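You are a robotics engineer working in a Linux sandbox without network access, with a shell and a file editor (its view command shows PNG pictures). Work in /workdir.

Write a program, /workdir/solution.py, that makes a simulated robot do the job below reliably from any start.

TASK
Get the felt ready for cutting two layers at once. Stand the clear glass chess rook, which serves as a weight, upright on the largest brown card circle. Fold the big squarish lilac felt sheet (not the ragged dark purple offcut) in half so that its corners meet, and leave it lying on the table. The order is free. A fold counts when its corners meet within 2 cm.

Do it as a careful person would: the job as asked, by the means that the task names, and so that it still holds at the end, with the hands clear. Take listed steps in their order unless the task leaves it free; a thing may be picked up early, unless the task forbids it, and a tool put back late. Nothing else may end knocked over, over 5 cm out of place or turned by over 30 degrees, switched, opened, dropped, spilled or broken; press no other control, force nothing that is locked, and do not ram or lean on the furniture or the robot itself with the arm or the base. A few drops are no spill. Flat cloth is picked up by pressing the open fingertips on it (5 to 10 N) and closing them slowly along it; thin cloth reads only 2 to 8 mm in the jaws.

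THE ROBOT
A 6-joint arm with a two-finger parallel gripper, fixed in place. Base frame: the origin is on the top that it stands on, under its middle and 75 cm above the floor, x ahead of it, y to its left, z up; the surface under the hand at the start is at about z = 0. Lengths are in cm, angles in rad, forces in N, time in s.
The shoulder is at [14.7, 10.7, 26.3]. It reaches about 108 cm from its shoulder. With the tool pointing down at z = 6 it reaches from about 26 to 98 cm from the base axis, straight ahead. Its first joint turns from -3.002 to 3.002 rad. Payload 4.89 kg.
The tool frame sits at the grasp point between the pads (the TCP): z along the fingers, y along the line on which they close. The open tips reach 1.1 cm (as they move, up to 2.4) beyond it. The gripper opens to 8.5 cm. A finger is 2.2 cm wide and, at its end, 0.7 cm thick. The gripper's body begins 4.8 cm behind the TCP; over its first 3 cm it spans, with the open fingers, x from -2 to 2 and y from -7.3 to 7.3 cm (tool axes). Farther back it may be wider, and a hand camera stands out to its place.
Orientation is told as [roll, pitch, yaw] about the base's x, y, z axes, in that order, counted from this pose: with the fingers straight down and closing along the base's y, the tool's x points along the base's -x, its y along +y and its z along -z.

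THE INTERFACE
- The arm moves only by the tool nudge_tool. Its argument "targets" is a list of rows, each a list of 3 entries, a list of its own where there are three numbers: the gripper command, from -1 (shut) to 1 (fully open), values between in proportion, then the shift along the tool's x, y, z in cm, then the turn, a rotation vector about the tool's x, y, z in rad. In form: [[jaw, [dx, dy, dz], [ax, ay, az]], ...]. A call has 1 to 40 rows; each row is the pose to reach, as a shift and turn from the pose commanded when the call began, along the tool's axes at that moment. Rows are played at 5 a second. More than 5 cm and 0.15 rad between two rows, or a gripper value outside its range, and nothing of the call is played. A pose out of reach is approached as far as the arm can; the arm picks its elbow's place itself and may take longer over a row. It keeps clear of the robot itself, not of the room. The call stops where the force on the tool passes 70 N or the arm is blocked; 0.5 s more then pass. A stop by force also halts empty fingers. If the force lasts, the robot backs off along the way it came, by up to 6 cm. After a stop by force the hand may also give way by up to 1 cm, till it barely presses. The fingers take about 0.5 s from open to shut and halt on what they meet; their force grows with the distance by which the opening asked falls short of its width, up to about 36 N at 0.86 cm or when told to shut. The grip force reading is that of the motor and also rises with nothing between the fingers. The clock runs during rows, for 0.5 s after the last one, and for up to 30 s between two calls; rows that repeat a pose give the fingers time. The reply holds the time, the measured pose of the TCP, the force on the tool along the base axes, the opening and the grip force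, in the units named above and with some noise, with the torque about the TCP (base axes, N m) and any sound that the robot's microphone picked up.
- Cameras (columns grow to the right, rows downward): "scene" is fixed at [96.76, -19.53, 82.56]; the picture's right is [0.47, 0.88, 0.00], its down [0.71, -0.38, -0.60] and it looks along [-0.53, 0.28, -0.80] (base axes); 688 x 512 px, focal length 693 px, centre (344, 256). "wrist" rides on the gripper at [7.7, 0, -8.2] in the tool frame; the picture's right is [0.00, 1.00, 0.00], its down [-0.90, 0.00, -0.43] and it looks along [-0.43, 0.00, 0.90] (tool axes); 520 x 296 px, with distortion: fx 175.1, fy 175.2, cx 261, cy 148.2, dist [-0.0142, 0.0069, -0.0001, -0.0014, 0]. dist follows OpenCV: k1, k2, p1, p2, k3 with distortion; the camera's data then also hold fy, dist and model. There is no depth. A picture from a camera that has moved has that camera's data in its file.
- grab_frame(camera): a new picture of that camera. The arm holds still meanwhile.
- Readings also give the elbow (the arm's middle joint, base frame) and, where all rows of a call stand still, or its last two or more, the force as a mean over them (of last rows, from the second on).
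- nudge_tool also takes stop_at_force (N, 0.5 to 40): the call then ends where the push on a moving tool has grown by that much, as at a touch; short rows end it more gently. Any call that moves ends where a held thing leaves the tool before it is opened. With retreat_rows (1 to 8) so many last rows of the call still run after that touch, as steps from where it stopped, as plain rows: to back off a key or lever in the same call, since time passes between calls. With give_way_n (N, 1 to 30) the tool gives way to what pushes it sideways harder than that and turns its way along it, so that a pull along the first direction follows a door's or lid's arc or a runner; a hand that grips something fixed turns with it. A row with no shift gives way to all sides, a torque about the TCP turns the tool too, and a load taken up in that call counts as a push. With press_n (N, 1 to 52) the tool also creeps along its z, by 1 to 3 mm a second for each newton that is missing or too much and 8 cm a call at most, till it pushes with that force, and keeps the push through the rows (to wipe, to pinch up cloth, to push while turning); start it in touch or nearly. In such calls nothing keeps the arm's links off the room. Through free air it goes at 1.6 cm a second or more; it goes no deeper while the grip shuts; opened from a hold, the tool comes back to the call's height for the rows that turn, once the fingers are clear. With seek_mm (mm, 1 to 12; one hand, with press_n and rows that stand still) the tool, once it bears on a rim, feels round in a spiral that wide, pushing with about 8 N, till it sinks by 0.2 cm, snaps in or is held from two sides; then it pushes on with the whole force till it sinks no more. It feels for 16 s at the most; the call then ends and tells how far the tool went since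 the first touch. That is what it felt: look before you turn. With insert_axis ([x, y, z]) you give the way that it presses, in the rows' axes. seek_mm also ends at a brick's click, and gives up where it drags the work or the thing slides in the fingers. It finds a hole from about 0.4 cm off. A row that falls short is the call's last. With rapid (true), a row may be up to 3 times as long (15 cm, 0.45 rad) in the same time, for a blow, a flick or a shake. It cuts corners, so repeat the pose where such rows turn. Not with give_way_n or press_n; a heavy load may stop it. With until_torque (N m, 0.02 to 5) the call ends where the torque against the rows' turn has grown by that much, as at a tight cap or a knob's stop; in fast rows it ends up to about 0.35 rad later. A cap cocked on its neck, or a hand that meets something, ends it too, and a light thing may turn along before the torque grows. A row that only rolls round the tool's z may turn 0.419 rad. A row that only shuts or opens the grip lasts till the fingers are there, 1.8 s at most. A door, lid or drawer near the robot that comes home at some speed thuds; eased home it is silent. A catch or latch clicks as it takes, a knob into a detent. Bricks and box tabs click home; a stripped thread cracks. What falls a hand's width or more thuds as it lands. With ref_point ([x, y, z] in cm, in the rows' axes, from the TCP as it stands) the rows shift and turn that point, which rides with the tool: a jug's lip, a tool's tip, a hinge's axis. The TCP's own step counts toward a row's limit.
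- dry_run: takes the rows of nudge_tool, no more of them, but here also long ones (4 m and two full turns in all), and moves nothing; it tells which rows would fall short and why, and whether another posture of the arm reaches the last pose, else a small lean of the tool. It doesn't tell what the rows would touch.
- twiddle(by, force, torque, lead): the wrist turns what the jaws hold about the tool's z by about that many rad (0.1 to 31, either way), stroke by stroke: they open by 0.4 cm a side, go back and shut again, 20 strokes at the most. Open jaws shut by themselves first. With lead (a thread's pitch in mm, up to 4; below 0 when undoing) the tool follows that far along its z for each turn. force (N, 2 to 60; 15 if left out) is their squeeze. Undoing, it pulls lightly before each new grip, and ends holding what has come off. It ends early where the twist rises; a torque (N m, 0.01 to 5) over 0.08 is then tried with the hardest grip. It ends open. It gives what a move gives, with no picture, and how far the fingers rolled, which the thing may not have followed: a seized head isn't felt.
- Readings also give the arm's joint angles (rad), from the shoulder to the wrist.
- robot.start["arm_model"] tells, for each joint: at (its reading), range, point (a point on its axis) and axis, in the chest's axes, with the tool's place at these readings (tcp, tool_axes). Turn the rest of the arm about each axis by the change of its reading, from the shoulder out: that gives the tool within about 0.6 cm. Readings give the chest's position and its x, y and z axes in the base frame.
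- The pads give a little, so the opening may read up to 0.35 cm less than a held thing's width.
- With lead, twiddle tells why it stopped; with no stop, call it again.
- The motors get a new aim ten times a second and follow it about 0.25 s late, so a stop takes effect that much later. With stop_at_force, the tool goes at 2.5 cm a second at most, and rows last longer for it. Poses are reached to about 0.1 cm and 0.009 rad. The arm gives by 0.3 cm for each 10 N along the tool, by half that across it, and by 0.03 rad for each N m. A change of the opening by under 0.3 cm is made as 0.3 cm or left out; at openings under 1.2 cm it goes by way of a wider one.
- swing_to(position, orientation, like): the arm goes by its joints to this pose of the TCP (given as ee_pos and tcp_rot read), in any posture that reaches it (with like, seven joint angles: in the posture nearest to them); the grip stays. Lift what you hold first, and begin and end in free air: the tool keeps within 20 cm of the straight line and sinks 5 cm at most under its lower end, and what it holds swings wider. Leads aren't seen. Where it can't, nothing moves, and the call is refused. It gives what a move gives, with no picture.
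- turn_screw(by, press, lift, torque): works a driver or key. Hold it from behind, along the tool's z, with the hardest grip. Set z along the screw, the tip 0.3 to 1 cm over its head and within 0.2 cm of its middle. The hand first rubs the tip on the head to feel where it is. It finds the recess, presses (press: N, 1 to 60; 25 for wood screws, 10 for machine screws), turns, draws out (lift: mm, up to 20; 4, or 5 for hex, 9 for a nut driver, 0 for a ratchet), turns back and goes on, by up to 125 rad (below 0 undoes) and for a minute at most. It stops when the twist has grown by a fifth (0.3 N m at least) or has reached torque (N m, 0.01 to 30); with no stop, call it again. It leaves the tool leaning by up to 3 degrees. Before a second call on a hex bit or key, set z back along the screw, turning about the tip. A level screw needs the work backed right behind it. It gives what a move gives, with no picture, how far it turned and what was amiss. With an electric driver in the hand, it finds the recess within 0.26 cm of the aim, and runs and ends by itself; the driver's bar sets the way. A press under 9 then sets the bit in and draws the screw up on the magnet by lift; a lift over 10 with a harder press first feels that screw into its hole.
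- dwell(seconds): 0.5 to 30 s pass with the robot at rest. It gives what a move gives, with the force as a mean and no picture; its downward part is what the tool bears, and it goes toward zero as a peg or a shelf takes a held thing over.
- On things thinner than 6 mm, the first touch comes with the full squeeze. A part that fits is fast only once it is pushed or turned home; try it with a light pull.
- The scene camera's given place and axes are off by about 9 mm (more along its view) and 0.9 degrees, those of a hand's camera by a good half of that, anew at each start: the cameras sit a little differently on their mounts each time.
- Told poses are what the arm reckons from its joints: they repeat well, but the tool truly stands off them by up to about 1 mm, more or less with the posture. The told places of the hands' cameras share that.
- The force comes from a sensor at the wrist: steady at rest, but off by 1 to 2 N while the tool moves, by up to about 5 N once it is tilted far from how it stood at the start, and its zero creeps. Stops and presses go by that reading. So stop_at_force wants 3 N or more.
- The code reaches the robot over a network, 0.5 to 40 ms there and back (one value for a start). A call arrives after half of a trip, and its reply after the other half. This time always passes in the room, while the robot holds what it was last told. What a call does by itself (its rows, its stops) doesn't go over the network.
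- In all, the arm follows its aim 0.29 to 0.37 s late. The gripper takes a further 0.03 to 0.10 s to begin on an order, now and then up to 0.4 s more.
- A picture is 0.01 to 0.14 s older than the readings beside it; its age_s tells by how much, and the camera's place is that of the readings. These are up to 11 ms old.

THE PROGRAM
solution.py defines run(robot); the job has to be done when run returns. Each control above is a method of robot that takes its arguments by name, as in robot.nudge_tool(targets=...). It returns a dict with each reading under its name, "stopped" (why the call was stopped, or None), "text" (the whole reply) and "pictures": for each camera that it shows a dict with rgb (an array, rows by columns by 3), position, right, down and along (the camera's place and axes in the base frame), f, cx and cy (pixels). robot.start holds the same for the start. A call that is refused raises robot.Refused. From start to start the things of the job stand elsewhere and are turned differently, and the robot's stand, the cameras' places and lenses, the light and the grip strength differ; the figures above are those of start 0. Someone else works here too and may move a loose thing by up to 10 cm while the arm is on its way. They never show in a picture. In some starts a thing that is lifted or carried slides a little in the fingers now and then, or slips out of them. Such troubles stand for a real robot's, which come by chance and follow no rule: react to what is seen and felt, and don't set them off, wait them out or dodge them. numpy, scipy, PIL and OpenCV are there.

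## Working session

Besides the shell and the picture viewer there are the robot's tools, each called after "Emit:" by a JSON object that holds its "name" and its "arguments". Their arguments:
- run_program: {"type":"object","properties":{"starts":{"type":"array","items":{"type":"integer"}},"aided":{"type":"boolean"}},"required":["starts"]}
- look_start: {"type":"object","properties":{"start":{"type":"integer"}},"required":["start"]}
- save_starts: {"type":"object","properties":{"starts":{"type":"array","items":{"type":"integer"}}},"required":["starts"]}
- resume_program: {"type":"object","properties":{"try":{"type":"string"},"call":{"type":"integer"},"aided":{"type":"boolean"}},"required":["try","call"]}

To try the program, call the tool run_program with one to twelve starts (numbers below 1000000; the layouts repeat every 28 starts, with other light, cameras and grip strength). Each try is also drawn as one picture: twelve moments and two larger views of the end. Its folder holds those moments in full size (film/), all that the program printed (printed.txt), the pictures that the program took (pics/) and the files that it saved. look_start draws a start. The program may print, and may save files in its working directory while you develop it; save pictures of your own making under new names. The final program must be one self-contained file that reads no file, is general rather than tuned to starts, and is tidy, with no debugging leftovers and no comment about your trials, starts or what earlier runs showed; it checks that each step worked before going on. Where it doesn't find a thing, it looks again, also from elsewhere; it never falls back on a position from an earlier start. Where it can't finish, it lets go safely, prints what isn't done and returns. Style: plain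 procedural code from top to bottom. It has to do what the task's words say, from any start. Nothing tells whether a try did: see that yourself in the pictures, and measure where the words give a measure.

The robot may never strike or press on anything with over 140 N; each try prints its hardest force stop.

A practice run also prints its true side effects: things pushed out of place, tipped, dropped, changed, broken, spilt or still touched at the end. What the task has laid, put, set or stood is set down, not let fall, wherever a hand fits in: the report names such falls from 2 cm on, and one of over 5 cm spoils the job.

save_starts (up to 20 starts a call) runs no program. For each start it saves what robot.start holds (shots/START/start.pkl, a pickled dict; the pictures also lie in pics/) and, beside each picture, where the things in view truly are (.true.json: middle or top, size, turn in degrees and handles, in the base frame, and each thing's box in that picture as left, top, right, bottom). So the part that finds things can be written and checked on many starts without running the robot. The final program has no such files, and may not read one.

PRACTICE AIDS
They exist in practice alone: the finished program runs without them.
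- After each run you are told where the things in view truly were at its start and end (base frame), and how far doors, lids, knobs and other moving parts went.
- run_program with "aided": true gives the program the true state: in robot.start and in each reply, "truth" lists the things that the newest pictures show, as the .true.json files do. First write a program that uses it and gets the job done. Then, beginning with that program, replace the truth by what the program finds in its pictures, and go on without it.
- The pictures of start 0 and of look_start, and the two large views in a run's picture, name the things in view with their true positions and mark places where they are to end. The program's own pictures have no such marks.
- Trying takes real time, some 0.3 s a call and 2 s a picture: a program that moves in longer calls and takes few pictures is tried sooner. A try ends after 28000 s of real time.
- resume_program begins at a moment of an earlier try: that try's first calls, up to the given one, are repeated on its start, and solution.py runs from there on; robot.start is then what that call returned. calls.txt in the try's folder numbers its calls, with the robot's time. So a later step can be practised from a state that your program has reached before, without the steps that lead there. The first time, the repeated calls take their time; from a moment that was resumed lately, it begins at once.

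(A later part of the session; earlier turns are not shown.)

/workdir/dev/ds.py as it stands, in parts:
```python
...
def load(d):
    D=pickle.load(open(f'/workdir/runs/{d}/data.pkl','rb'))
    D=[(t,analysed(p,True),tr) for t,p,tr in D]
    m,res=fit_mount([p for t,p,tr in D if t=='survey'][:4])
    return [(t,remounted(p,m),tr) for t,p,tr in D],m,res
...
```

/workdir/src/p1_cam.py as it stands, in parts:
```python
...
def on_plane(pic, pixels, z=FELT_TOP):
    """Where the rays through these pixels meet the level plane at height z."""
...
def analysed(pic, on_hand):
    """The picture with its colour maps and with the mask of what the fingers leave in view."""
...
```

```bash
cd /workdir && cat src/p4_rook.py src/p5_do.py
```

```text
def look_down_on(arm, place, height=20.0):
    return look_from(arm, place + [8.0, 0.0], height, pitch=0.3)


def lookouts():
    """Places round the robot to search from."""
    return list(52.0 * heading(np.array([0.0, 0.55, -0.55, -1.1, 1.1])))


def locate_felt(arm, guess):
    """The middle of the felt, sought first at the guess and then round the robot; or None."""
    for place, height in [(guess, 22.0)] + [(place, 30.0) for place in lookouts()]:
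        middle = None if place is None else felt_middle([look_down_on(arm, place, height)])
        if middle is not None:
            return middle
    return None


def survey(arm, place):
    """Pictures of a place and its surroundings: from above, from both sides and from the front."""
    return [look_down_on(arm, place),
            look_from(arm, place + [0.0, -4.0], 15.0, yaw=1.57),
            look_from(arm, place + [-14.0, 0.0], 19.0, pitch=0.3),
            look_from(arm, place + [0.0, 4.0], 15.0, yaw=-1.57)]


# ---------------------------------------------------------------- standing the rook on the card

def locate_card(arm, pics):
    """The largest card circle in these pictures, else in new ones from round the robot; or None."""
    discs = [disc for pic in pics if (disc := find_card(pic))]
    if not discs:
        discs = [disc for place in lookouts() if (disc := find_card(look_down_on(arm, place, 30.0)))]
    return max(discs, key=itemgetter(1), default=None)


def close_ups(arm, place):
    """Two slanting views of a place; glass shows best at a slant."""
    return [look_from(arm, place[:2] - 3.5 * heading(yaw), CLEAR_HEIGHT - 1, yaw, -0.25)
            for yaw in (-0.7, 0.2)]


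def rook_in(pics, place, reach):
    """Middle and axis of the rook, standing or lying, if these close-ups show it; or None."""
    match = rook_matches(pics, place, reach)[0]
    if match[0] < 1.4 * ROOK_SCORE:
        match = max(match, rook_matches(pics, place, reach, lying=True)[0], key=itemgetter(0))
    return match[1:] if match[0] > ROOK_SCORE else None


def locate_rook(arm, pics, place):
    """Go through the likely places in a survey until a close look shows the rook; or None."""
    for lying in (False, True):
        for score, middle, _ in rook_matches(pics, place, 30.0, lying):
            if score > 0.5 * ROOK_SCORE and (rook := rook_in(close_ups(arm, middle), middle, 5.0)):
                return rook
    return None


def crown_pose(crown, yaw, pitch, lying):
    """The tool's pose for holding the rook's crown at a place; a lying rook is held at the tips."""
    axes = orientation(yaw, pitch)
    return crown - axes[:, 2] * (1.8 if lying else 0.1), axes


def grip_rook(arm, middle, axis, yaw, pitch):
    """Go down round the crown, looking again on the way, and shut; True if the crown is held."""
    lying = axis[2] < 0.5
    above = at_height(middle, CLEAR_HEIGHT)
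    follow(arm, [(above, orientation(share * yaw, pitch), ROOK_OPENING) for share in (0.5, 1.0)])
    for gap in (3.0, 0.0):
        place, axes = crown_pose(middle + CROWN * axis, yaw, pitch, lying)
        if not follow(arm, [(place + up * UP, axes, ROOK_OPENING) for up in (gap + 3.0, gap)],
                      step=0.5, stop_at_force=4):
            return False
        score, middle, _ = rook_matches([look(arm)], middle, 0.0 if lying else gap, lying)[0]
        if score < ROOK_SCORE:
            return False
    move(arm, opening=0.0, step=1.5, hold=2)
    return 1.5 < arm["reading"]["opening"] < 2.5


def let_go(arm):
    """Lower what the hand may hold until it stands, then open and go up."""
    if arm["opening"] == 0.0 and arm["reading"]["opening"] > 1.0:
        for force in (4, 3):
            move(arm, at_height(tool_pose(arm)[0], 3.5), step=0.2, stop_at_force=force)
    move(arm, opening=max(arm["opening"], ROOK_OPENING), step=1.0)
    rise(arm, CLEAR_HEIGHT)


def carry_rook(arm, rook, goal, felt):
    """Take the rook to the goal, low over felt and card, and set it down on its foot; True if it
    was held all the way. A lying rook is turned upright there, with the wrist over the felt."""
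    middle, axis = rook
    lying = axis[2] < 0.5
    if lying:
        yaw, end_yaw = np.clip(bearing(-axis), -2.9, 2.7), bearing(felt - goal)
        pitch, way_pitch, end_pitch = -0.3, 0.3, 1.3
    else:
        yaw = end_yaw = pitch = way_pitch = end_pitch = 0.0
    lane = felt - goal
    on_lane = goal + lane * np.clip(0.7 * (middle[:2] - goal) @ lane / (lane @ lane), 0, 1)
    route = [(*crown_pose(at_height(place, ROOK_MIDDLE + CROWN + 1.5), *angles, lying), 0.0)
             for place, *angles in ((middle, yaw, way_pitch), (on_lane, yaw / 2, way_pitch),
                                    (goal, end_yaw, way_pitch), (goal, end_yaw, end_pitch))]
    carried = grip_rook(arm, middle, axis, yaw, pitch) and follow(arm, route, step=1.5)
    let_go(arm)
    return carried


def rook_stands_on_card(arm, card):
    """Look whether the rook stands upright near the middle of the card."""
    card = find_card(look_from(arm, card[0] + [3.0, 0.0], 15.0))
    rook = card and rook_in(close_ups(arm, card[0]), card[0], 4.0)
    return bool(rook) and rook[1][2] > 0.5 and np.linalg.norm(rook[0][:2] - card[0]) < 2.0


def stand_rook(arm, felt, pics=None):
    """Stand the rook on the largest card circle; gives that circle, or None if it didn't work."""
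    for shift in ((0, 0), (-5, 0), (-12, 3), (6, 3), (-5, -5), (-12, 0), (0, 6), (0, 0)):
        pics = pics or survey(arm, felt + shift)
        card = locate_card(arm, pics)
        rook = card and locate_rook(arm, pics, 0.7 * felt + 0.3 * card[0])
        if rook and carry_rook(arm, rook, card[0], felt) and rook_stands_on_card(arm, card):
            return card
        pics = None
    return None


# ---------------------------------------------------------------- folding the felt

def whole_outline(arm, felt):
    """The outline of the felt as it lies now, seen from above; or None."""
    for height in (20.0, 22.0, 28.0):
        pic = look_down_on(arm, felt, height)
        outline = flat_outline(pic)
        if outline is not None:
            return outline
        felt = locate_felt(arm, felt_middle([pic]))
        if felt is None:
            break
    return None


def sheet_is_there(arm, sheet):
    """Look whether the flat sheet still lies as it was measured."""
    pic = look(arm)
    edge = felt_edge(pic)
    return (edge is not None and edge[1].sum() > 50
            and np.mean(np.abs(outside_sheet(sheet, on_plane(pic, edge[0][edge[1]]))) < 0.5) > 0.8)


def tips_pose(tips, yaw, pitch):
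    axes = orientation(yaw, pitch)
    return tips - SHUT_TIPS * axes[:, 2], axes


def pinch(arm, place, axes, width, force):
    """From above this pose, press the fingertips on the felt and shut; True if felt is held."""
    move(arm, opening=width)
    move(arm, place + 0.8 * UP, step=1.5)
    move(arm, place - UP, step=0.2, stop_at_force=3)
    press = {"press_n": force, "insert_axis": (axes.T @ -UP).tolist()}
    move(arm, hold=3, **press)
    if not move(arm, opening=0.0, step=0.3, hold=5, **press):
        move(arm, hold=5, **press)
    return arm["reading"]["opening"] > 0.07


def turn_over(arm, sheet, effort):
    """Pinch the middle of the far edge and lay it on the near edge. With more effort (0 to 1) the
    pinch is wider, firmer and farther in. True if the felt stayed in the fingers to the end.

    The hand leans outward at first, as far as the arm reaches, and inward at the end, so that it
    turns with the edge and doesn't shove the sheet along."""
    near, far = sheet["corners"][[0, 3]].mean(0), sheet["corners"][1:3].mean(0)
    yaw, width = bearing(far - near), 3.0 + 0.5 * effort
    for lean in (0.7, 0.55, 0.4, 0.2):
        inset = 0.8 + 0.6 * effort + HALF_FINGER * np.cos(lean)
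        begin = at_height(far - inset * heading(yaw), HALF_FINGER * np.sin(lean))
        place, axes = tips_pose(begin, yaw, lean)
        above = place + at_height(0.5 * heading(yaw), 4.0)
        move(arm, above, axes, FULL_OPEN, hold=1)
        if has_reached(arm, above, axes):
            break
    else:
        return False
    if not sheet_is_there(arm, sheet):
        return False

    arc = []
    for angle in np.linspace(0.1, np.pi, 30):
        tips = begin + (at_height(near, 3.0) - begin) * (1 - np.cos(angle)) / 2
        tips[2] += 0.44 * np.linalg.norm(far - near) * np.sin(angle)
        arc.append((*tips_pose(tips, yaw, np.interp(angle, [0, 1.6], [lean, -0.45])), 0.0))
    held = pinch(arm, place, axes, width, 7 + 2 * effort) and follow(arm, arc, step=2.5)
    move(arm, opening=width, step=0.6)
    rise(arm, 9.5, step=1.0)
    return held


def corner_gaps(sheet, shape):
    """From each lower corner to the upper one that should meet it."""
    return shape[3:9].reshape(2, 3) - at_height(slid_corners(sheet, shape[:3])[[0, 3]], FELT_TOP)


def widest_gap(sheet, shape):
    return np.linalg.norm(corner_gaps(sheet, shape), axis=1).max()


def measure_fold(arm, sheet, slide, doubt):
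    """The shape of the folded sheet from views of both pairs of corners.
    None if that is unclear or the sheet has fallen open."""
    for height in (8.5, 11.0):
        spread = slid_corners(sheet, slide)
        near, far = spread[[0, 3]].mean(0), spread[1:3].mean(0)
        yaw = bearing(far - near)
        pics = [look_from(arm, place + turned(offset, yaw), height, yaw) for place, offset in
                ((spread[0], (6.5, -2.5)), (spread[3], (6.5, 4.0)), (near, (3.0, 0.0)))]
        shape, explained = fit_fold(sheet, pics, slide, doubt)
        if explained > 0.85:
            return shape if widest_gap(sheet, shape) < 0.45 * np.linalg.norm(far - near) else None
        middle = felt_middle(pics)
        if middle is not None:
            slide = slide + np.r_[middle - (0.76 * near + 0.24 * far), 0.0]
        doubt = 3.0
    return None


def upper_layer(sheet, shape):
    """The middle of the upper layer's free edge, and the bearing and distance of the fold from it."""
    edge = shape[3:9].reshape(2, 3)[:, :2].mean(0)
    back = slid_corners(sheet, shape[:3])[1:3].mean(0) - edge
    return edge, bearing(back), np.linalg.norm(back) / 2


def best_shift(sheet, shape):
    """The shift of the upper edge, toward the fold and sideways, that leaves the larger gap least.
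    Sideways, the layer can only swing about the middle of the fold."""
    edge, yaw, length = upper_layer(sheet, shape)
    shifts = grid(np.zeros(2), 6.0, 0.05).reshape(-1, 2)
    levers = shape[3:9].reshape(2, 3)[:, :2] - edge - length * heading(yaw)
    moves = (shifts[:, :1, None] * heading(yaw)
             + shifts[:, 1:, None] / length * turned(levers, -np.pi / 2))
    gaps = np.linalg.norm(corner_gaps(sheet, shape) + at_height(moves, 0.0), axis=-1)
    return shifts[np.argmin(np.sum(gaps ** 6, 1))]


def stroke(arm, sheet, shape, shift):
    """Shift the upper layer with the open fingertips, which dent it but stay off the lower one.

    A light touch on top of the fold rolls the layer forward, a little farther than the fingers go.
    Sideways it follows best while a deeper touch in its middle draws it back.
    Gives the shift that was tried."""
    edge, yaw, length = upper_layer(sheet, shape)
    back, sideways = shift
    if -back > abs(sideways):
        share, height, back = 0.75, np.clip(shape[9:11].mean(), 3.3, 4.4), 0.75 * back
    else:
        share, height, back = 0.48, 2.5, max(back, 0.6 * abs(sideways))
    begin = edge + heading(yaw) * share * length
    end = begin + turned([back, (1 - share) * sideways], yaw)
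    move(arm, at_height(begin, 8.0), orientation(yaw), 7.5)
    if move(arm, at_height(begin, height), step=1.0):
        move(arm, at_height(end, height), orientation(yaw - sideways / length), step=0.3)
    rise(arm, 8.5, step=1.0)
    return np.array([back, sideways])


def match_corners(arm, sheet):
    """Stroke the upper layer until the corners meet with room to spare.
    Gives the wider gap that is left, or None if no fold can be made out."""
    shape = measure_fold(arm, sheet, np.zeros(3), 1.5)
    tried, extra = np.zeros(2), np.zeros(2)
    for spare in np.linspace(0.32, 0.1, 14):
        if shape is None or widest_gap(sheet, shape) < FOLD_LIMIT - spare:
            break
        # Felt clings to felt and springs back, so a stroke goes farther if the last one fell short.
        wanted = best_shift(sheet, shape)
        extra = np.where(wanted * tried > 0, np.clip(extra + 0.5 * wanted, -1.5, 1.5), 0.0)
        tried = stroke(arm, sheet, shape, np.clip(wanted + extra, [-3.5, -2.0], [3.0, 2.0]))
        shape = measure_fold(arm, sheet, shape[:3], 0.3)
    return None if shape is None else widest_gap(sheet, shape)


def fold_felt(arm, felt):
    """Fold the sheet in half, anew whenever it lies flat again.
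    Gives the wider gap between its corners; that is infinite without a fold."""
    sheet = None
    for effort in (0.0, 0.0, 0.5, 1.0, 0.5, 1.0, 0.0, 1.0):
        outline = whole_outline(arm, felt)
        if outline is None:
            break
        if sheet is None or area_of(outline) > 0.85 * sheet["area"]:
            sheet, felt = sheet_model(outline), outline.mean(0)
            if not turn_over(arm, sheet, effort):
                continue
        gap = match_corners(arm, sheet)
        if gap is not None:
            return gap
    return np.inf


# ---------------------------------------------------------------- the job

def first_survey(arm):
    """Find the felt, survey it and calibrate the hand camera on it.
    Gives the felt's middle and the survey's pictures, or None twice."""
    felt = felt_middle([analysed(pic, name == "wrist")
                        for name, pic in arm["robot"].start["pictures"].items()])
    for _ in range(3):
        felt = locate_felt(arm, felt)
        if felt is not None:
            pics = survey(arm, felt)
            mount, disagreement = fit_mount(pics)
            if disagreement < 0.2:
                arm["mount"] = mount
                return felt, [remounted(pic, mount) for pic in pics]
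    return None, None


def run(robot):
    arm = {"robot": robot, "reading": robot.start, "opening": FULL_OPEN, "mount": np.zeros(6)}
    card, gap = None, np.inf
    try:
        felt, pics = first_survey(arm)
        # The rook goes first, because it may be standing on the felt.
        if felt is not None:
            card = stand_rook(arm, felt, pics)
        if card:
            gap = fold_felt(arm, felt)
            if not rook_stands_on_card(arm, card):
                card = stand_rook(arm, felt)
    except robot.Refused as refusal:
        print("The robot refused a move:", refusal)
    let_go(arm)
    move(arm, at_height(tool_pose(arm)[0], 22.0), orientation(), FULL_OPEN)
    print("The rook stands on the large card circle." if card
          else "Not done: the rook is not standing on the large card circle.")
    print(f"The felt is folded; its corners meet within {gap:.1f} cm." if gap < FOLD_LIMIT
          else "Not done: the felt is not folded with its corners meeting.")
```

```bash
cd /workdir && ls dev runs shots | head -150 && cat dev/wo.py dev/col.py && cat dev/hook.py dev/quiet.py dev/inject.py dev/inject2.py dev/keys.py
```

```text
dev:
a.png
ax.pkl
c1.py
c2.py
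col.pkl
col.py
common.py
ds.py
e1.py
e2.py
e3.py
e4.py
e5.py
e6.py
e7.py
e8.py
e9.py
ev.py
gain.py
hook.py
inject.py
inject2.py
keys.py
last.py
lastw.py
lib0.py
lk.py
lr.py
lr2.py
mont.py
ov0.png
ov12.png
ov18.png
ov24.png
ov6.png
p5_crest.py
pert.py
quiet.py
runrook.py
sc.py
sh1.py
sh2.py
sh3.py
sh4.py
sh5.py
sh6.py
sheet.py
show.sh
show2.sh
st.py
t1.py
t2.py
t3.py
t4.py
t5.py
t6.py
t7.py
t8.py
t9.py
tr.py
wells.py
wo.py
x1.py
x2.py
x3.py
x4.py
x5.py

runs:
003_start6
004_start6
005_start6
006_start3
006_start4
006_start6
006_start8
007_start8
008_start8
009_start4
009_start5
009_start6
009_start8
010_start4
010_start5
010_start6
010_start8
011_start4
011_start5
011_start6
011_start8
013_start0
013_start1
013_start10
013_start2
013_start7
013_start9
014_start11
014_start12
014_start13
014_start14
014_start15
014_start16
014_start17
014_start18
015_start19
015_start20
015_start21
016_start22
016_start23
016_start24
016_start25
017_start24
017_start26
017_start27
018_start27
019_start27
020_start27
021_start27
022_start27
023_start27
024_start27
025_start27
026_start22
026_start26
026_start27
026_start4
026_start8
026_start9
027_start9
028_start9
029_start22
029_start26
029_start27
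029_start4
029_start8
029_start9
030_start21
030_start22
030_start27
030_start9
031_start200
031_start201
031_start202
031_start203
031_start204
031_start205
031_start206
031_start207
031_start208
import pickle,glob,sys
exec(''.join(open(f).read() for f in sorted(glob.glob('/workdir/src/p*.py'))))
D=[p for t,p in pickle.load(open('runs/032_start11/looks.pkl','rb')) if 'whole_outline' in t]
ims=[]
for p in [D[1],D[3],D[5]]:
    a=analysed(p,True); e=felt_edge(a); im=np.ascontiguousarray(np.asarray(p['rgb'])[...,::-1])
    if e is None: print(None)
    else:
        print(e[1].mean())
        for q,v in zip(*e): im[int(q[1]),int(q[0])]=(0,255,0) if v else (0,0,255)
    ims.append(cv2.resize(im[40:260,130:390],None,fx=2,fy=2))
cv2.imwrite('dev/a.png',np.hstack(ims))
import pickle,glob,sys,os
exec(''.join(open(f).read() for f in sorted(glob.glob('/workdir/src/p*.py'))))
def cands(pic):
    lilac = (pic["purple"] > 0.3) & (pic["cool"] > -0.25) & (pic["smooth"].max(-1) > 30)
    lilac = ndimage.binary_opening(lilac).astype(np.uint8)
    for contour in cv2.findContours(lilac, cv2.RETR_EXTERNAL, cv2.CHAIN_APPROX_NONE)[0]:
        if len(contour) < 80: continue
        inside = cv2.drawContours(np.zeros_like(lilac), [contour], 0, 1, -1) > 0
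        shape = on_plane(pic, contour[:, 0].astype(float)).astype(np.float32); area=cv2.contourArea(shape)
        if 60<area<900: yield [*shape.mean(0),area,area/cv2.contourArea(cv2.convexHull(shape)),np.median(pic["purple"][inside]), np.median(pic["cool"][inside]),np.percentile(pic['purple'][ndimage.binary_erosion(inside,iterations=1)],5),np.median(pic['smooth'][inside][:,0])]
R=[]
for f in sorted(glob.glob('shots/*/start.pkl')):
    for n,p in pickle.load(open(f,'rb'))['pictures'].items(): R+=[(f.split('/')[1],n,c) for c in cands(analysed(p,n=='wrist'))]
for f in sorted(glob.glob('runs/*/looks.pkl')):
    D=pickle.load(open(f,'rb'))
    for t,p in [d for d in D if 'measure' not in d[0] and 'close' not in d[0]][:14]: R+=[(f.split('/')[1],'look',c) for c in cands(analysed(p,True))]
pickle.dump(R,open('dev/col.pkl','wb'))
im=np.full((600,900,3),255,np.uint8); P=lambda c,p:(int(300+c*1000),int(800-p*800))
for v in np.arange(-.3,.6,.1): cv2.line(im,P(v,0),P(v,1),(220,)*3); cv2.putText(im,'%.1f'%v,P(v,.26),0,.4,(0,0,0))
for v in np.arange(.3,1,.1): cv2.line(im,P(-.3,v),P(.6,v),(220,)*3); cv2.putText(im,'%.1f'%v,P(-.3,v),0,.4,(0,0,0))
cv2.line(im,P(-.3,.66),P(.1,.26),(0,0,0))
for s,n,c in R:
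    felt=c[0]>48 and -8<c[1]<16
    cv2.circle(im,P(c[5],c[4]),3,((255,0,0) if n=='look' else (255,180,0)) if felt else (0,0,255) if c[3]>0.75 else (0,180,0),-1 if c[2]>200 else 1)
cv2.imwrite('dev/a.png',im)
for s,n,c in R:
    felt=c[0]>48 and -8<c[1]<16
    if (not felt and c[3]>0.8 and c[2]>130 and c[4]<0.7) or (felt and c[4]+c[5]<0.4): print(s,n,np.round(c,2).tolist())


# ---- dev hooks
import pickle
np.set_printoptions(precision=2,suppress=True,linewidth=200)
DATA=[];STACK=['run']
def _wrap(name,show=None):
    f=globals()[name]
    def g(*a,**k):
        STACK.append(name)
        try: r=f(*a,**k)
        finally: STACK.pop()
        if show:
            t=show(r,*a,**k)
            if t: print(t,end=' | ')
        return r
    globals()[name]=g
def _pic(p): return {k:v for k,v in p.items() if k not in('smooth','purple','cool','clear')}
_wrap('look',lambda r,arm:DATA.append(('/'.join(STACK),_pic(r))))
for n in('survey','close_ups','whole_outline','measure_fold'): _wrap(n)
_wrap('fit_mount',lambda r,p:'cal %.2f'%r[1])
_wrap('rook_matches',lambda r,p,near,reach,lying=False:'%s%.2f%s'%('L' if lying else 'R',r[0][0],'/%.2f'%r[1][0] if reach>9 else '')+('@%.1f,%.1f'%tuple(r[0][1][:2]) if reach>3 else ''))
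_wrap('grip_rook',lambda r,arm,*a:'grip %s %.2f'%(r,arm['reading']['opening']))
_wrap('follow',lambda r,arm,st,*a,**k:(not r and 'stop_at_force' not in k) and 'STOP %s %s %s'%(STACK[-1],arm['reading']['ee_pos'],arm['reading']['stopped'][:60]))
_wrap('rook_stands_on_card',lambda r,*a:'oncard %s'%r)
_wrap('sheet_is_there',lambda r,*a:not r and 'SHEET MOVED')
_wrap('turn_over',lambda r,*a:'turn %s'%r)
_wrap('fit_fold',lambda r,sh,*a:'fit None' if r[0] is None else 'q%.2f %s'%(r[1],np.linalg.norm(corner_gaps(sh,r[0]),axis=1)))
_wrap('stroke',lambda r,arm,sh,shape,s:'st %s'%s)
_wrap('pinch',lambda r,arm,*a:'pinch %.2f'%arm['reading']['opening'])
_wrap('has_reached',lambda r,*a:not r and 'UNREACHED')
_run=run
def run(robot):
    try: _run(robot)
    finally: pickle.dump(DATA,open('looks.pkl','wb'))

import contextlib
_run3=run
def run(robot):
    with contextlib.redirect_stdout(open('trace.txt','w',buffering=1)): _run3(robot)

_wrap('carry_rook')
_follow=follow; DONE=set(); CASE={}
def follow(arm,st,*a,**k):
    if not CASE:
        e=arm['robot'].start['ee_pos']; CASE.update(CASES[KEYS[min(KEYS,key=lambda x:abs(x-e[0]-100*e[1]))]]); print(CASE)
    if STACK[-1]=='carry_rook' and len(st)>=3 and 'top' in CASE and 'top' not in DONE:
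        DONE.add('top'); x,y,yaw,pitch=CASE['top']; g=st[-1][0][:2]+[x,y]
        rise(arm,6.2); move(arm,at_height(g,6.2),orientation(yaw,0)); move(arm,axes=orientation(yaw,pitch)); return False
    if STACK[-1]=='turn_over' and len(st)>20 and 'lose' in CASE and 'lose' not in DONE:
        DONE.add('lose'); _follow(arm,st[:CASE['lose']],*a,**k); return False
    return _follow(arm,st,*a,**k)

_to=turn_over; _cr=carry_rook
def turn_over(arm,sheet,effort):
    if 'drag' in CASE and 'drag' not in DONE:
        DONE.add('drag'); x,y,a=CASE['drag']; m=sheet['corners'].mean(0)+unit(np.array([x,y]))*4
        move(arm,at_height(m,6),orientation(),8.5); move(arm,at_height(m,0),step=0.3,stop_at_force=3)
        z=tool_pose(arm)[0][2]; move(arm,at_height(m+[x,y],z),orientation(a),step=0.6,press_n=4); rise(arm,15)
    return _to(arm,sheet,effort)
def carry_rook(arm,rook,goal,felt):
    if 'card' in CASE and 'card' not in DONE:
        DONE.add('card'); goal=goal+CASE['card']
    if 'rook' in CASE and 'rook' not in DONE:
        DONE.add('rook'); rook=(rook[0]+CASE['rook'],rook[1])
    return _cr(arm,rook,goal,felt)
_fo=follow
def follow(arm,st,*a,**k):
    if STACK[-1]=='turn_over' and len(st)>20:
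        def tr(tag):
            t=[t for t in arm['robot'].grab_frame(camera='scene')['truth'] if t['name']=='lilac felt sheet']
            if t: c=np.array(t[0]['own_corners']); print(tag,'near',c[[0,3]].mean(0).round(1),'far',c[1:3].mean(0).round(1),'op',arm['reading']['opening'],end=' | ')
        tr('p'); r=_fo(arm,st,*a,**k); tr('e'); return r
    return _fo(arm,st,*a,**k)
KEYS={-1896.89: 0, 611.12: 1, -2699.28: 2, -4490.88: 3, -2690.78: 4, 802.76: 5, -159.53: 6, -1592.97: 7, -1050.03: 8, 2896.85: 9, -2219.54: 10, -2656.19: 11, 4021.3: 12, -2796.93: 13, 4104.99: 14, -3553.4: 15, 2701.12: 16, 4003.72: 17, -252.47: 18, -2067.01: 19, 1115.8: 20, 4466.47: 21, 4022.51: 22, 1741.38: 23, 127.25: 24, 1998.79: 25, -2957.82: 26, 2381.63: 27, -3166.42: 100, -2288.55: 101, 743.23: 102, 2855.15: 103, -2205.89: 104, -2749.52: 105, 2300.56: 106, -1373.16: 107, 3951.18: 108, -2587.12: 109, 2039.16: 110, 4218.62: 111, 2166.57: 112, -3048.95: 113, 2143.16: 114, -2563.3: 115, 3023.51: 116, 942.81: 117, 2880.33: 118, 774.6: 119}
```

```bash
cd /workdir && python - <<'E'
import pickle,numpy as np,glob,json
R=pickle.load(open('dev/col.pkl','rb'))
felt=[(s,n,c) for s,n,c in R if c[0]>48 and -8<c[1]<16 and 0.42<c[4]<0.7]
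oth=[(s,n,c) for s,n,c in R if not(c[0]>48 and -8<c[1]<16) and 0.40<c[4]<0.72 and c[3]>0.75]
print('felt areas',np.percentile([c[2] for s,n,c in felt],[0,1,5,25,50,75,100]).round())
for s,n,c in oth: print(s,n,np.round(c,2).tolist())
import cv2
for f in sorted(glob.glob('shots/*/pics/*scene*.true.json'))[:48]:
    T=json.load(open(f))
    T=T if isinstance(T,list) else T.get('things',T)
    for t in T:
        if t['name']=='lilac felt sheet':
            c=np.array(t['own_corners'])[:,:2]; print(f.split('/')[1],round(cv2.contourArea(c.astype(np.float32))),c.mean(0).round(1),end='; ')
E
```

```text
felt areas [ 62. 137. 298. 416. 482. 493. 536.]
112 wrist [82.69, -23.42, 67.03, 0.96, 0.46, 0.01, 0.38, 229.61]
015_start19 look [79.49, -22.36, 60.57, 0.95, 0.5, -0.23, 0.43, 187.53]
015_start20 look [78.13, -22.45, 65.3, 0.95, 0.45, -0.21, 0.35, 189.89]
015_start21 look [76.46, -17.98, 78.19, 0.89, 0.41, -0.11, 0.32, 253.91]
015_start21 look [77.59, -19.11, 95.94, 0.97, 0.47, -0.17, 0.39, 213.81]
015_start21 look [73.61, -17.59, 65.99, 0.98, 0.56, -0.21, 0.49, 148.53]
016_start22 look [75.68, -24.2, 63.65, 0.96, 0.5, -0.17, 0.44, 225.41]
016_start23 look [81.83, -24.74, 73.89, 0.97, 0.5, -0.19, 0.46, 178.42]
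016_start24 look [79.08, -21.0, 66.46, 0.98, 0.49, -0.11, 0.4, 211.65]
016_start24 look [80.96, -24.45, 69.16, 0.98, 0.5, -0.14, 0.45, 199.63]
016_start24 look [82.71, -24.9, 70.02, 0.98, 0.5, -0.14, 0.41, 166.52]
016_start24 look [91.1, -30.71, 93.95, 0.94, 0.42, -0.13, 0.37, 153.05]
017_start24 look [79.07, -20.97, 66.39, 0.98, 0.5, -0.11, 0.4, 212.01]
017_start24 look [80.99, -24.5, 69.78, 0.97, 0.5, -0.14, 0.44, 198.91]
017_start24 look [82.73, -24.88, 69.23, 0.98, 0.49, -0.14, 0.41, 167.03]
017_start24 look [89.54, -31.58, 105.36, 0.93, 0.42, -0.14, 0.4, 146.86]
026_start22 look [75.8, -24.2, 64.83, 0.96, 0.5, -0.17, 0.43, 226.46]
026_start22 look [73.79, -22.44, 68.91, 0.99, 0.57, -0.21, 0.49, 175.11]
026_start8 look [79.16, -20.65, 60.45, 0.97, 0.46, -0.12, 0.37, 230.83]
026_start8 look [80.62, -22.57, 64.12, 0.96, 0.51, -0.16, 0.47, 202.65]
026_start8 look [78.14, -22.36, 67.21, 0.98, 0.6, -0.21, 0.52, 141.04]
026_start9 look [80.45, -22.25, 61.81, 0.87, 0.49, -0.12, 0.35, 253.27]
026_start9 look [80.21, -24.94, 61.27, 0.97, 0.56, -0.18, 0.49, 181.57]
029_start22 look [75.75, -24.14, 64.38, 0.96, 0.5, -0.17, 0.44, 226.48]
029_start22 look [73.7, -22.4, 68.85, 0.99, 0.57, -0.21, 0.49, 173.98]
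029_start8 look [80.73, -22.52, 65.56, 0.97, 0.51, -0.16, 0.46, 202.24]
029_start8 look [78.44, -22.07, 65.18, 0.99, 0.6, -0.2, 0.51, 142.28]
029_start9 look [80.45, -22.25, 61.81, 0.87, 0.49, -0.12, 0.35, 253.27]
029_start9 look [80.37, -25.05, 63.19, 0.98, 0.56, -0.18, 0.49, 180.18]
030_start21 look [76.46, -17.99, 79.37, 0.9, 0.41, -0.11, 0.33, 253.94]
030_start21 look [77.51, -18.93, 96.46, 0.96, 0.47, -0.17, 0.39, 213.46]
030_start22 look [75.81, -24.15, 65.43, 0.96, 0.5, -0.17, 0.43, 226.52]
030_start9 look [80.38, -22.22, 61.73, 0.87, 0.49, -0.12, 0.35, 253.28]
030_start9 look [80.32, -25.09, 62.23, 0.97, 0.56, -0.18, 0.49, 179.56]
030_start9 look [79.54, -21.12, 62.41, 0.97, 0.53, -0.15, 0.37, 245.18]
031_start200 look [81.67, -23.45, 69.83, 0.96, 0.49, -0.12, 0.42, 195.72]
031_start200 look [78.55, -22.23, 66.11, 0.99, 0.57, -0.16, 0.48, 138.63]
031_start202 look [76.51, -19.45, 62.29, 0.91, 0.45, -0.22, 0.41, 205.06]
031_start202 look [78.45, -20.14, 79.02, 0.92, 0.43, -0.2, 0.39, 224.4]
031_start204 look [80.02, -23.21, 60.31, 0.94, 0.48, -0.19, 0.41, 231.84]
031_start205 look [81.45, -23.63, 65.67, 0.98, 0.51, -0.18, 0.47, 233.68]
031_start205 look [78.79, -22.44, 76.79, 0.98, 0.57, -0.2, 0.51, 191.33]
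031_start207 look [81.52, -23.82, 75.27, 0.92, 0.41, -0.17, 0.37, 241.68]
031_start207 look [82.5, -24.77, 80.52, 0.92, 0.48, -0.24, 0.43, 220.46]
032_start9 look [80.45, -22.25, 61.81, 0.87, 0.49, -0.12, 0.35, 253.27]
032_start9 look [80.37, -25.05, 63.19, 0.98, 0.56, -0.18, 0.49, 180.18]
032_start9 look [79.51, -21.12, 62.63, 0.97, 0.53, -0.16, 0.38, 243.49]
0 468 [66.7  0. ]; 1 467 [66.9  0.1]; 10 467 [66.8  0.1]; 100 467 [66.9  0. ]; 101 465 [61.7  0. ]; 102 468 [61.9  5.1]; 103 468 [66.8  0. ]; 104 468 [66.8  0. ]; 105 468 [61.8  5. ]; 106 466 [62.   0.1]; 107 467 [66.9  0.2]; 108 468 [66.8  0.1]; 109 468 [66.7 -0. ]; 11 467 [66.9  0.3]; 110 468 [66.8  0.1]; 111 467 [66.9  0.1]; 112 468 [66.7  0. ]; 113 467 [66.9  0.1]; 114 468 [66.8 -0.1]; 115 468 [61.8  0.1]; 116 468 [66.9  0.1]; 117 468 [67.   5.2]; 118 468 [61.8  5.1]; 119 467 [61.8 -0. ]; 12 466 [67.   0.3]; 13 468 [66.8  0.1]; 14 468 [61.9  0.1]; 15 467 [66.8  0.3]; 16 467 [66.9  0. ]; 17 465 [61.7  0. ]; 18 468 [61.9  5.1]; 19 468 [66.8  0. ]; 2 468 [66.8 -0.1]; 20 468 [66.8  0. ]; 21 468 [61.8  5. ]; 22 466 [62.   0.1]; 23 467 [66.9  0.2]; 24 468 [66.8  0.1]; 25 468 [66.7 -0. ]; 26 468 [66.8  0.1]; 27 467 [66.9  0.1]; 3 468 [61.8  0.1]; 4 468 [66.9  0.1]; 5 468 [67.   5.2]; 6 468 [61.8  5.1]; 7 467 [61.8 -0. ]; 8 467 [66.9  0.1]; 9 468 [66.8  0. ]; 
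```

```bash
cd /workdir && cat > dev/col2.py <<'E'
import pickle,glob,sys,os
exec(''.join(open(f).read() for f in sorted(glob.glob('/workdir/src/p*.py'))))
def cands(pic):
    lilac = (pic["purple"] > 0.3) & (pic["cool"] > -0.25) & (pic["smooth"].max(-1) > 30)
    lilac = ndimage.binary_opening(lilac).astype(np.uint8)
    for contour in cv2.findContours(lilac, cv2.RETR_EXTERNAL, cv2.CHAIN_APPROX_NONE)[0]:
        if len(contour) < 80: continue
        inside = cv2.drawContours(np.zeros_like(lilac), [contour], 0, 1, -1) > 0
        shape = on_plane(pic, contour[:, 0].astype(float)).astype(np.float32); area=cv2.contourArea(shape)
        er=ndimage.binary_erosion(inside,iterations=3)
        if 60<area<900 and er.any(): yield [*shape.mean(0),area,area/cv2.contourArea(cv2.convexHull(shape)),np.median(pic["purple"][inside]), np.median(pic["cool"][inside]),np.percentile(pic['purple'][er],3),np.percentile(pic['cool'][er],3)]
R={}
for f in sorted(glob.glob('runs/*/looks.pkl')):
    D=pickle.load(open(f,'rb'))
    n=0
    for t,p in D:
        k=t.split('/')[-1]
        if k in('measure_fold','turn_over'):
            n+=1
            if n>5: break
            c=[c for c in cands(analysed(p,True)) if 0.42<c[4]<0.7]
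            if c: R.setdefault(k,[]).append(max(c,key=lambda c:c[2]))
            else: print('none',f,t)
np.set_printoptions(precision=2,suppress=True,linewidth=200)
for k,v in R.items(): print(k,len(v)); print(np.percentile(np.array(v)[:,2:],[0,1,5,50,95,100],axis=0))
E
python dev/col2.py
```

```text
measure_fold 190
[[289.53   0.8    0.49  -0.06   0.45  -0.1 ]
 [290.09   0.82   0.5   -0.06   0.46  -0.08]
 [297.85   0.85   0.52  -0.04   0.48  -0.08]
 [320.57   0.94   0.59   0.05   0.54   0.02]
 [420.36   0.97   0.61   0.13   0.57   0.1 ]
 [502.71   0.98   0.61   0.15   0.58   0.12]]
```

```bash
cd /workdir && python - <<'E'
import pickle,numpy as np
R=pickle.load(open('dev/col.pkl','rb'))
for s,n,c in R:
    if not(c[0]>48 and -8<c[1]<16) and 0.38<c[4]<0.76 and c[2]>105: print(s,n,np.round(c,2).tolist())
print()
for s,n,c in R:
    if (c[0]>48 and -8<c[1]<16) and c[2]>105 and (c[3]<0.82 or c[4]<0.48): print(s,n,np.round(c,2).tolist())
E
sed -i "s/if k in('measure_fold','turn_over')/if k in('sheet_is_there',)/" dev/col2.py && python dev/col2.py
```

```text
101 scene [17.07, -65.14, 348.45, 0.83, 0.39, -0.19, 0.37, 190.93]
113 wrist [26.39, -64.3, 231.41, 0.88, 0.39, -0.19, 0.37, 157.33]
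15 wrist [28.87, -63.13, 175.12, 0.86, 0.38, -0.17, 0.37, 185.93]
017_start24 look [89.54, -31.58, 105.36, 0.93, 0.42, -0.14, 0.4, 146.86]

104 wrist [65.7, 0.74, 348.95, 0.68, 0.53, 0.13, 0.46, 156.48]
106 wrist [61.5, 0.07, 438.6, 0.83, 0.48, 0.1, 0.42, 222.41]
107 wrist [64.69, 2.03, 355.09, 0.7, 0.53, 0.03, 0.46, 168.2]
109 wrist [64.17, -0.38, 311.35, 0.69, 0.53, 0.02, 0.46, 199.41]
114 scene [69.24, -1.18, 477.63, 0.97, 0.47, 0.06, 0.45, 168.03]
115 scene [62.48, -0.81, 506.33, 0.96, 0.46, 0.13, 0.45, 176.04]
116 scene [68.11, 0.58, 429.75, 0.96, 0.46, 0.16, 0.44, 177.73]
16 wrist [65.3, 1.12, 387.94, 0.77, 0.52, 0.02, 0.45, 145.05]
17 wrist [60.76, 0.24, 469.14, 0.97, 0.48, 0.1, 0.46, 175.84]
19 wrist [62.97, -1.16, 263.14, 0.6, 0.49, 0.08, 0.37, 172.63]
20 scene [68.46, 0.74, 477.63, 0.97, 0.47, 0.03, 0.45, 198.62]
20 wrist [65.94, 1.52, 417.03, 0.91, 0.46, 0.05, 0.42, 184.51]
23 wrist [64.98, 1.7, 370.72, 0.76, 0.54, 0.09, 0.46, 141.69]
015_start19 look [63.2, 1.34, 351.88, 0.78, 0.49, 0.09, 0.42, 163.03]
015_start19 look [61.0, 1.93, 245.14, 0.72, 0.49, 0.09, 0.39, 159.54]
015_start20 look [66.71, 1.05, 470.8, 0.97, 0.46, 0.06, 0.44, 159.74]
015_start20 look [66.69, 1.11, 471.2, 0.97, 0.46, 0.06, 0.44, 174.5]
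015_start20 look [67.22, -0.91, 445.56, 0.96, 0.46, 0.06, 0.44, 169.36]
015_start20 look [65.83, 0.77, 442.21, 0.94, 0.46, 0.06, 0.42, 173.09]
015_start20 look [67.58, 2.49, 459.72, 0.96, 0.46, 0.05, 0.43, 178.94]
015_start20 look [69.36, 0.65, 339.72, 0.96, 0.46, 0.06, 0.44, 163.89]
015_start20 look [70.91, 1.69, 311.07, 0.92, 0.46, 0.06, 0.45, 161.79]
015_start20 look [65.73, 0.76, 480.14, 0.96, 0.46, 0.05, 0.44, 158.0]
015_start20 look [66.71, 0.84, 487.31, 0.97, 0.46, 0.06, 0.45, 165.39]
015_start20 look [69.05, 0.75, 483.82, 0.95, 0.46, 0.06, 0.45, 159.88]
016_start22 look [59.97, 1.42, 413.89, 0.8, 0.56, 0.09, 0.47, 152.88]
016_start23 look [65.22, 1.71, 390.58, 0.74, 0.58, 0.1, 0.47, 127.63]
016_start23 look [62.8, 2.44, 336.77, 0.77, 0.58, 0.1, 0.41, 116.56]
017_start26 look [63.52, 1.85, 359.5, 0.78, 0.57, -0.02, 0.48, 135.59]
017_start26 look [62.05, 2.21, 303.44, 0.73, 0.57, -0.02, 0.44, 141.89]
017_start27 look [66.52, -2.95, 367.95, 0.79, 0.58, 0.0, 0.35, 145.99]
026_start22 look [59.98, 1.44, 414.36, 0.8, 0.56, 0.09, 0.47, 152.9]
026_start26 look [63.5, 1.87, 361.01, 0.78, 0.57, -0.02, 0.48, 135.58]
026_start26 look [62.09, 2.27, 304.45, 0.71, 0.57, -0.02, 0.44, 141.95]
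026_start8 look [62.66, 1.38, 323.93, 0.79, 0.57, 0.06, 0.46, 129.29]
026_start9 look [64.82, 0.41, 411.63, 0.81, 0.57, -0.05, 0.45, 182.57]
026_start9 look [62.37, 2.79, 308.31, 0.79, 0.57, -0.05, 0.43, 166.61]
029_start22 look [60.05, 1.49, 415.98, 0.8, 0.56, 0.09, 0.47, 152.89]
029_start26 look [63.58, 1.87, 361.32, 0.78, 0.57, -0.02, 0.48, 141.92]
029_start26 look [61.82, 2.5, 292.97, 0.71, 0.57, -0.02, 0.43, 141.92]
029_start8 look [62.59, 1.44, 319.05, 0.78, 0.57, 0.06, 0.46, 129.21]
029_start9 look [64.77, 0.41, 410.0, 0.81, 0.57, -0.05, 0.45, 183.65]
029_start9 look [62.36, 2.75, 311.2, 0.79, 0.57, -0.05, 0.42, 167.63]
030_start22 look [59.99, 1.96, 367.36, 0.71, 0.54, 0.09, 0.52, 154.18]
030_start22 look [60.04, 1.39, 415.91, 0.8, 0.56, 0.09, 0.47, 139.55]
030_start9 look [66.35, 1.22, 433.22, 0.73, 0.57, -0.05, 0.46, 183.01]
030_start9 look [62.32, 2.68, 310.77, 0.79, 0.57, -0.05, 0.42, 166.45]
031_start201 look [74.26, 6.09, 338.35, 0.69, 0.5, 0.07, 0.45, 190.42]
031_start203 look [62.01, 0.6, 499.63, 0.97, 0.48, 0.09, 0.45, 175.77]
031_start203 look [62.03, 0.66, 499.79, 0.97, 0.48, 0.09, 0.45, 189.99]
031_start203 look [63.0, 0.26, 487.72, 0.95, 0.48, 0.09, 0.47, 168.3]
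031_start203 look [62.19, 0.9, 502.0, 0.97, 0.48, 0.09, 0.43, 182.5]
031_start203 look [62.08, 2.14, 511.77, 0.96, 0.48, 0.09, 0.44, 183.57]
031_start203 look [60.81, 0.93, 486.7, 0.96, 0.48, 0.09, 0.46, 176.26]
031_start203 look [61.77, 0.95, 490.82, 0.97, 0.48, 0.09, 0.47, 198.37]
031_start203 look [64.01, 0.85, 495.2, 0.96, 0.48, 0.09, 0.47, 182.81]
031_start204 look [64.97, 0.07, 413.71, 0.79, 0.55, 0.06, 0.45, 148.22]
031_start204 look [62.97, 0.3, 339.34, 0.78, 0.55, 0.06, 0.44, 145.47]
031_start205 look [63.25, 1.83, 364.5, 0.8, 0.59, 0.08, 0.48, 136.04]
031_start205 look [61.1, 2.17, 258.44, 0.72, 0.58, 0.08, 0.44, 144.64]
031_start206 look [63.05, 0.22, 324.52, 0.8, 0.59, -0.03, 0.42, 148.88]
032_start9 look [64.77, 0.39, 411.09, 0.81, 0.57, -0.05, 0.45, 182.47]
032_start9 look [62.41, 2.75, 311.81, 0.79, 0.57, -0.05, 0.43, 166.71]
sheet_is_there 57
[[358.82   0.91   0.46  -0.16   0.42  -0.2 ]
 [366.43   0.91   0.47  -0.11   0.42  -0.16]
 [378.96   0.93   0.5   -0.06   0.45  -0.11]
 [488.45   0.96   0.57   0.01   0.53  -0.01]
 [496.64   0.97   0.59   0.13   0.56   0.11]
 [499.54   0.97   0.59   0.14   0.57   0.13]]
```

```bash
cd /workdir && python - <<'E'
import pickle,numpy as np
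R=pickle.load(open('dev/col.pkl','rb'))
isf=lambda c:(c[0]>48 and -8<c[1]<16)
F=np.array([c for s,n,c in R if isf(c) and c[2]>140]); O=np.array([c for s,n,c in R if not isf(c) and c[2]>140])
np.set_printoptions(precision=2,suppress=True,linewidth=200)
print('offcut',O[O[:,4]>0.6].shape, np.percentile(O[O[:,4]>0.6][:,2:6],[0,50,100],axis=0) if (O[:,4]>0.6).any() else '')
A=np.array([c for s,n,c in R if c[4]>0.68]); print(np.percentile(A[:,2:6],[0,50,100],axis=0))
P=O[O[:,4]<0.6]; print(P[:,:6])
for k in (0,.1,.2,.3,.5,.7,1):
    print(k,(F[:,4]+k*F[:,5]).min().round(3),(P[:,4]+k*P[:,5]).max().round(3))
print(F[F[:,5]<-0.07][:,:6])
E
```

```text
offcut (4, 8) [[140.21   0.63   0.81   0.29]
 [144.15   0.67   0.82   0.36]
 [145.95   0.67   0.87   0.44]]
[[ 72.22   0.48   0.76   0.24]
 [123.94   0.67   0.83   0.34]
 [145.95   0.84   0.87   0.45]]
[[ 24.57 -57.7  205.43   0.96   0.35  -0.21]
 [ 17.07 -65.14 348.45   0.83   0.39  -0.19]
 [ 21.82 -59.11 364.6    0.85   0.37  -0.23]
 [ 18.64 -59.62 357.9    0.91   0.36  -0.16]
 [ 28.56 -62.73 186.23   0.87   0.35  -0.21]
 [ 23.02 -62.92 342.03   0.88   0.37  -0.2 ]
 [ 25.04 -61.01 238.33   0.92   0.37  -0.14]
 [ 26.39 -64.3  231.41   0.88   0.39  -0.19]
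 [ 23.2  -53.34 253.29   0.71   0.31  -0.18]
 [ 17.67 -61.62 395.96   0.85   0.36  -0.16]
 [ 19.9  -66.5  395.48   0.82   0.37  -0.17]
 [ 21.55 -65.09 416.03   0.91   0.36  -0.08]
 [ 14.08 -64.14 401.99   0.89   0.36  -0.13]
 [ 28.87 -63.13 175.12   0.86   0.38  -0.17]
 [ 18.85 -60.41 333.22   0.82   0.33  -0.17]
 [ 17.26 -61.41 213.75   0.95   0.34  -0.22]
 [ 23.56 -59.25 351.61   0.86   0.33  -0.15]
 [ 28.5  -60.32 144.58   0.96   0.33  -0.15]
 [ 23.31 -55.16 279.14   0.9    0.35  -0.05]
 [ 26.69 -61.79 303.04   0.84   0.36  -0.24]
 [ 17.85 -66.15 378.71   0.88   0.33  -0.17]
 [ 21.11 -64.   360.33   0.82   0.35  -0.18]
 [ 25.52 -62.06 274.66   0.88   0.36  -0.23]
 [ 16.   -63.56 407.39   0.9    0.36  -0.16]
 [ 23.21 -58.87 369.91   0.83   0.36  -0.07]]
0 0.455 0.389
0.1 0.463 0.37
0.2 0.458 0.352
0.3 0.445 0.336
0.5 0.418 0.325
0.7 0.391 0.314
1 0.343 0.298
[[ 63.07   6.14 474.2    0.97   0.54  -0.08]
 [ 64.03   0.46 383.4    0.95   0.51  -0.14]
 [ 60.53   4.21 185.37   0.82   0.51  -0.08]
 [ 67.5    7.51 504.1    0.97   0.52  -0.09]
 [ 66.72   1.59 489.79   0.97   0.52  -0.07]
 [ 66.69   1.64 491.28   0.97   0.52  -0.07]
 [ 66.79  -0.74 515.65   0.92   0.52  -0.07]
 [ 67.58   2.45 492.64   0.96   0.52  -0.07]
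 [ 72.47   0.7  233.91   0.96   0.52  -0.07]
 [ 65.61   1.01 482.6    0.96   0.52  -0.07]
 [ 66.63   1.16 486.51   0.97   0.52  -0.07]
 [ 66.72   1.59 489.79   0.97   0.52  -0.07]
 [ 66.69   1.64 491.28   0.97   0.52  -0.07]
 [ 66.81  -1.17 514.18   0.91   0.52  -0.07]
 [ 67.53   2.48 491.58   0.96   0.52  -0.07]
 [ 72.47   0.67 233.91   0.96   0.52  -0.07]
 [ 65.57   1.09 481.09   0.97   0.52  -0.07]
 [ 66.61   1.12 486.02   0.97   0.52  -0.07]
 [ 67.87   1.15 484.59   0.97   0.52  -0.07]
 [ 64.     1.17 382.16   0.84   0.57  -0.07]
 [ 66.65   1.24 435.57   0.97   0.5   -0.12]
 [ 66.66   1.23 434.78   0.97   0.51  -0.13]
 [ 67.23  -0.9  396.57   0.95   0.52  -0.11]
 [ 63.7    0.55 341.52   0.87   0.51  -0.12]
 [ 67.35   3.07 409.06   0.95   0.51  -0.16]
 [ 70.16   0.93 321.64   0.93   0.51  -0.15]
 [ 70.58   0.83 300.94   0.93   0.52  -0.13]
 [ 63.87   0.97 350.75   0.88   0.51  -0.14]
 [ 66.74   1.14 477.97   0.97   0.51  -0.14]
 [ 75.67   2.28 438.14   0.92   0.51  -0.16]
 [ 73.59   3.22 483.62   0.96   0.48  -0.13]
 [ 73.73   3.17 477.17   0.95   0.49  -0.14]
 [ 73.68   3.18 480.51   0.95   0.5   -0.16]]
```

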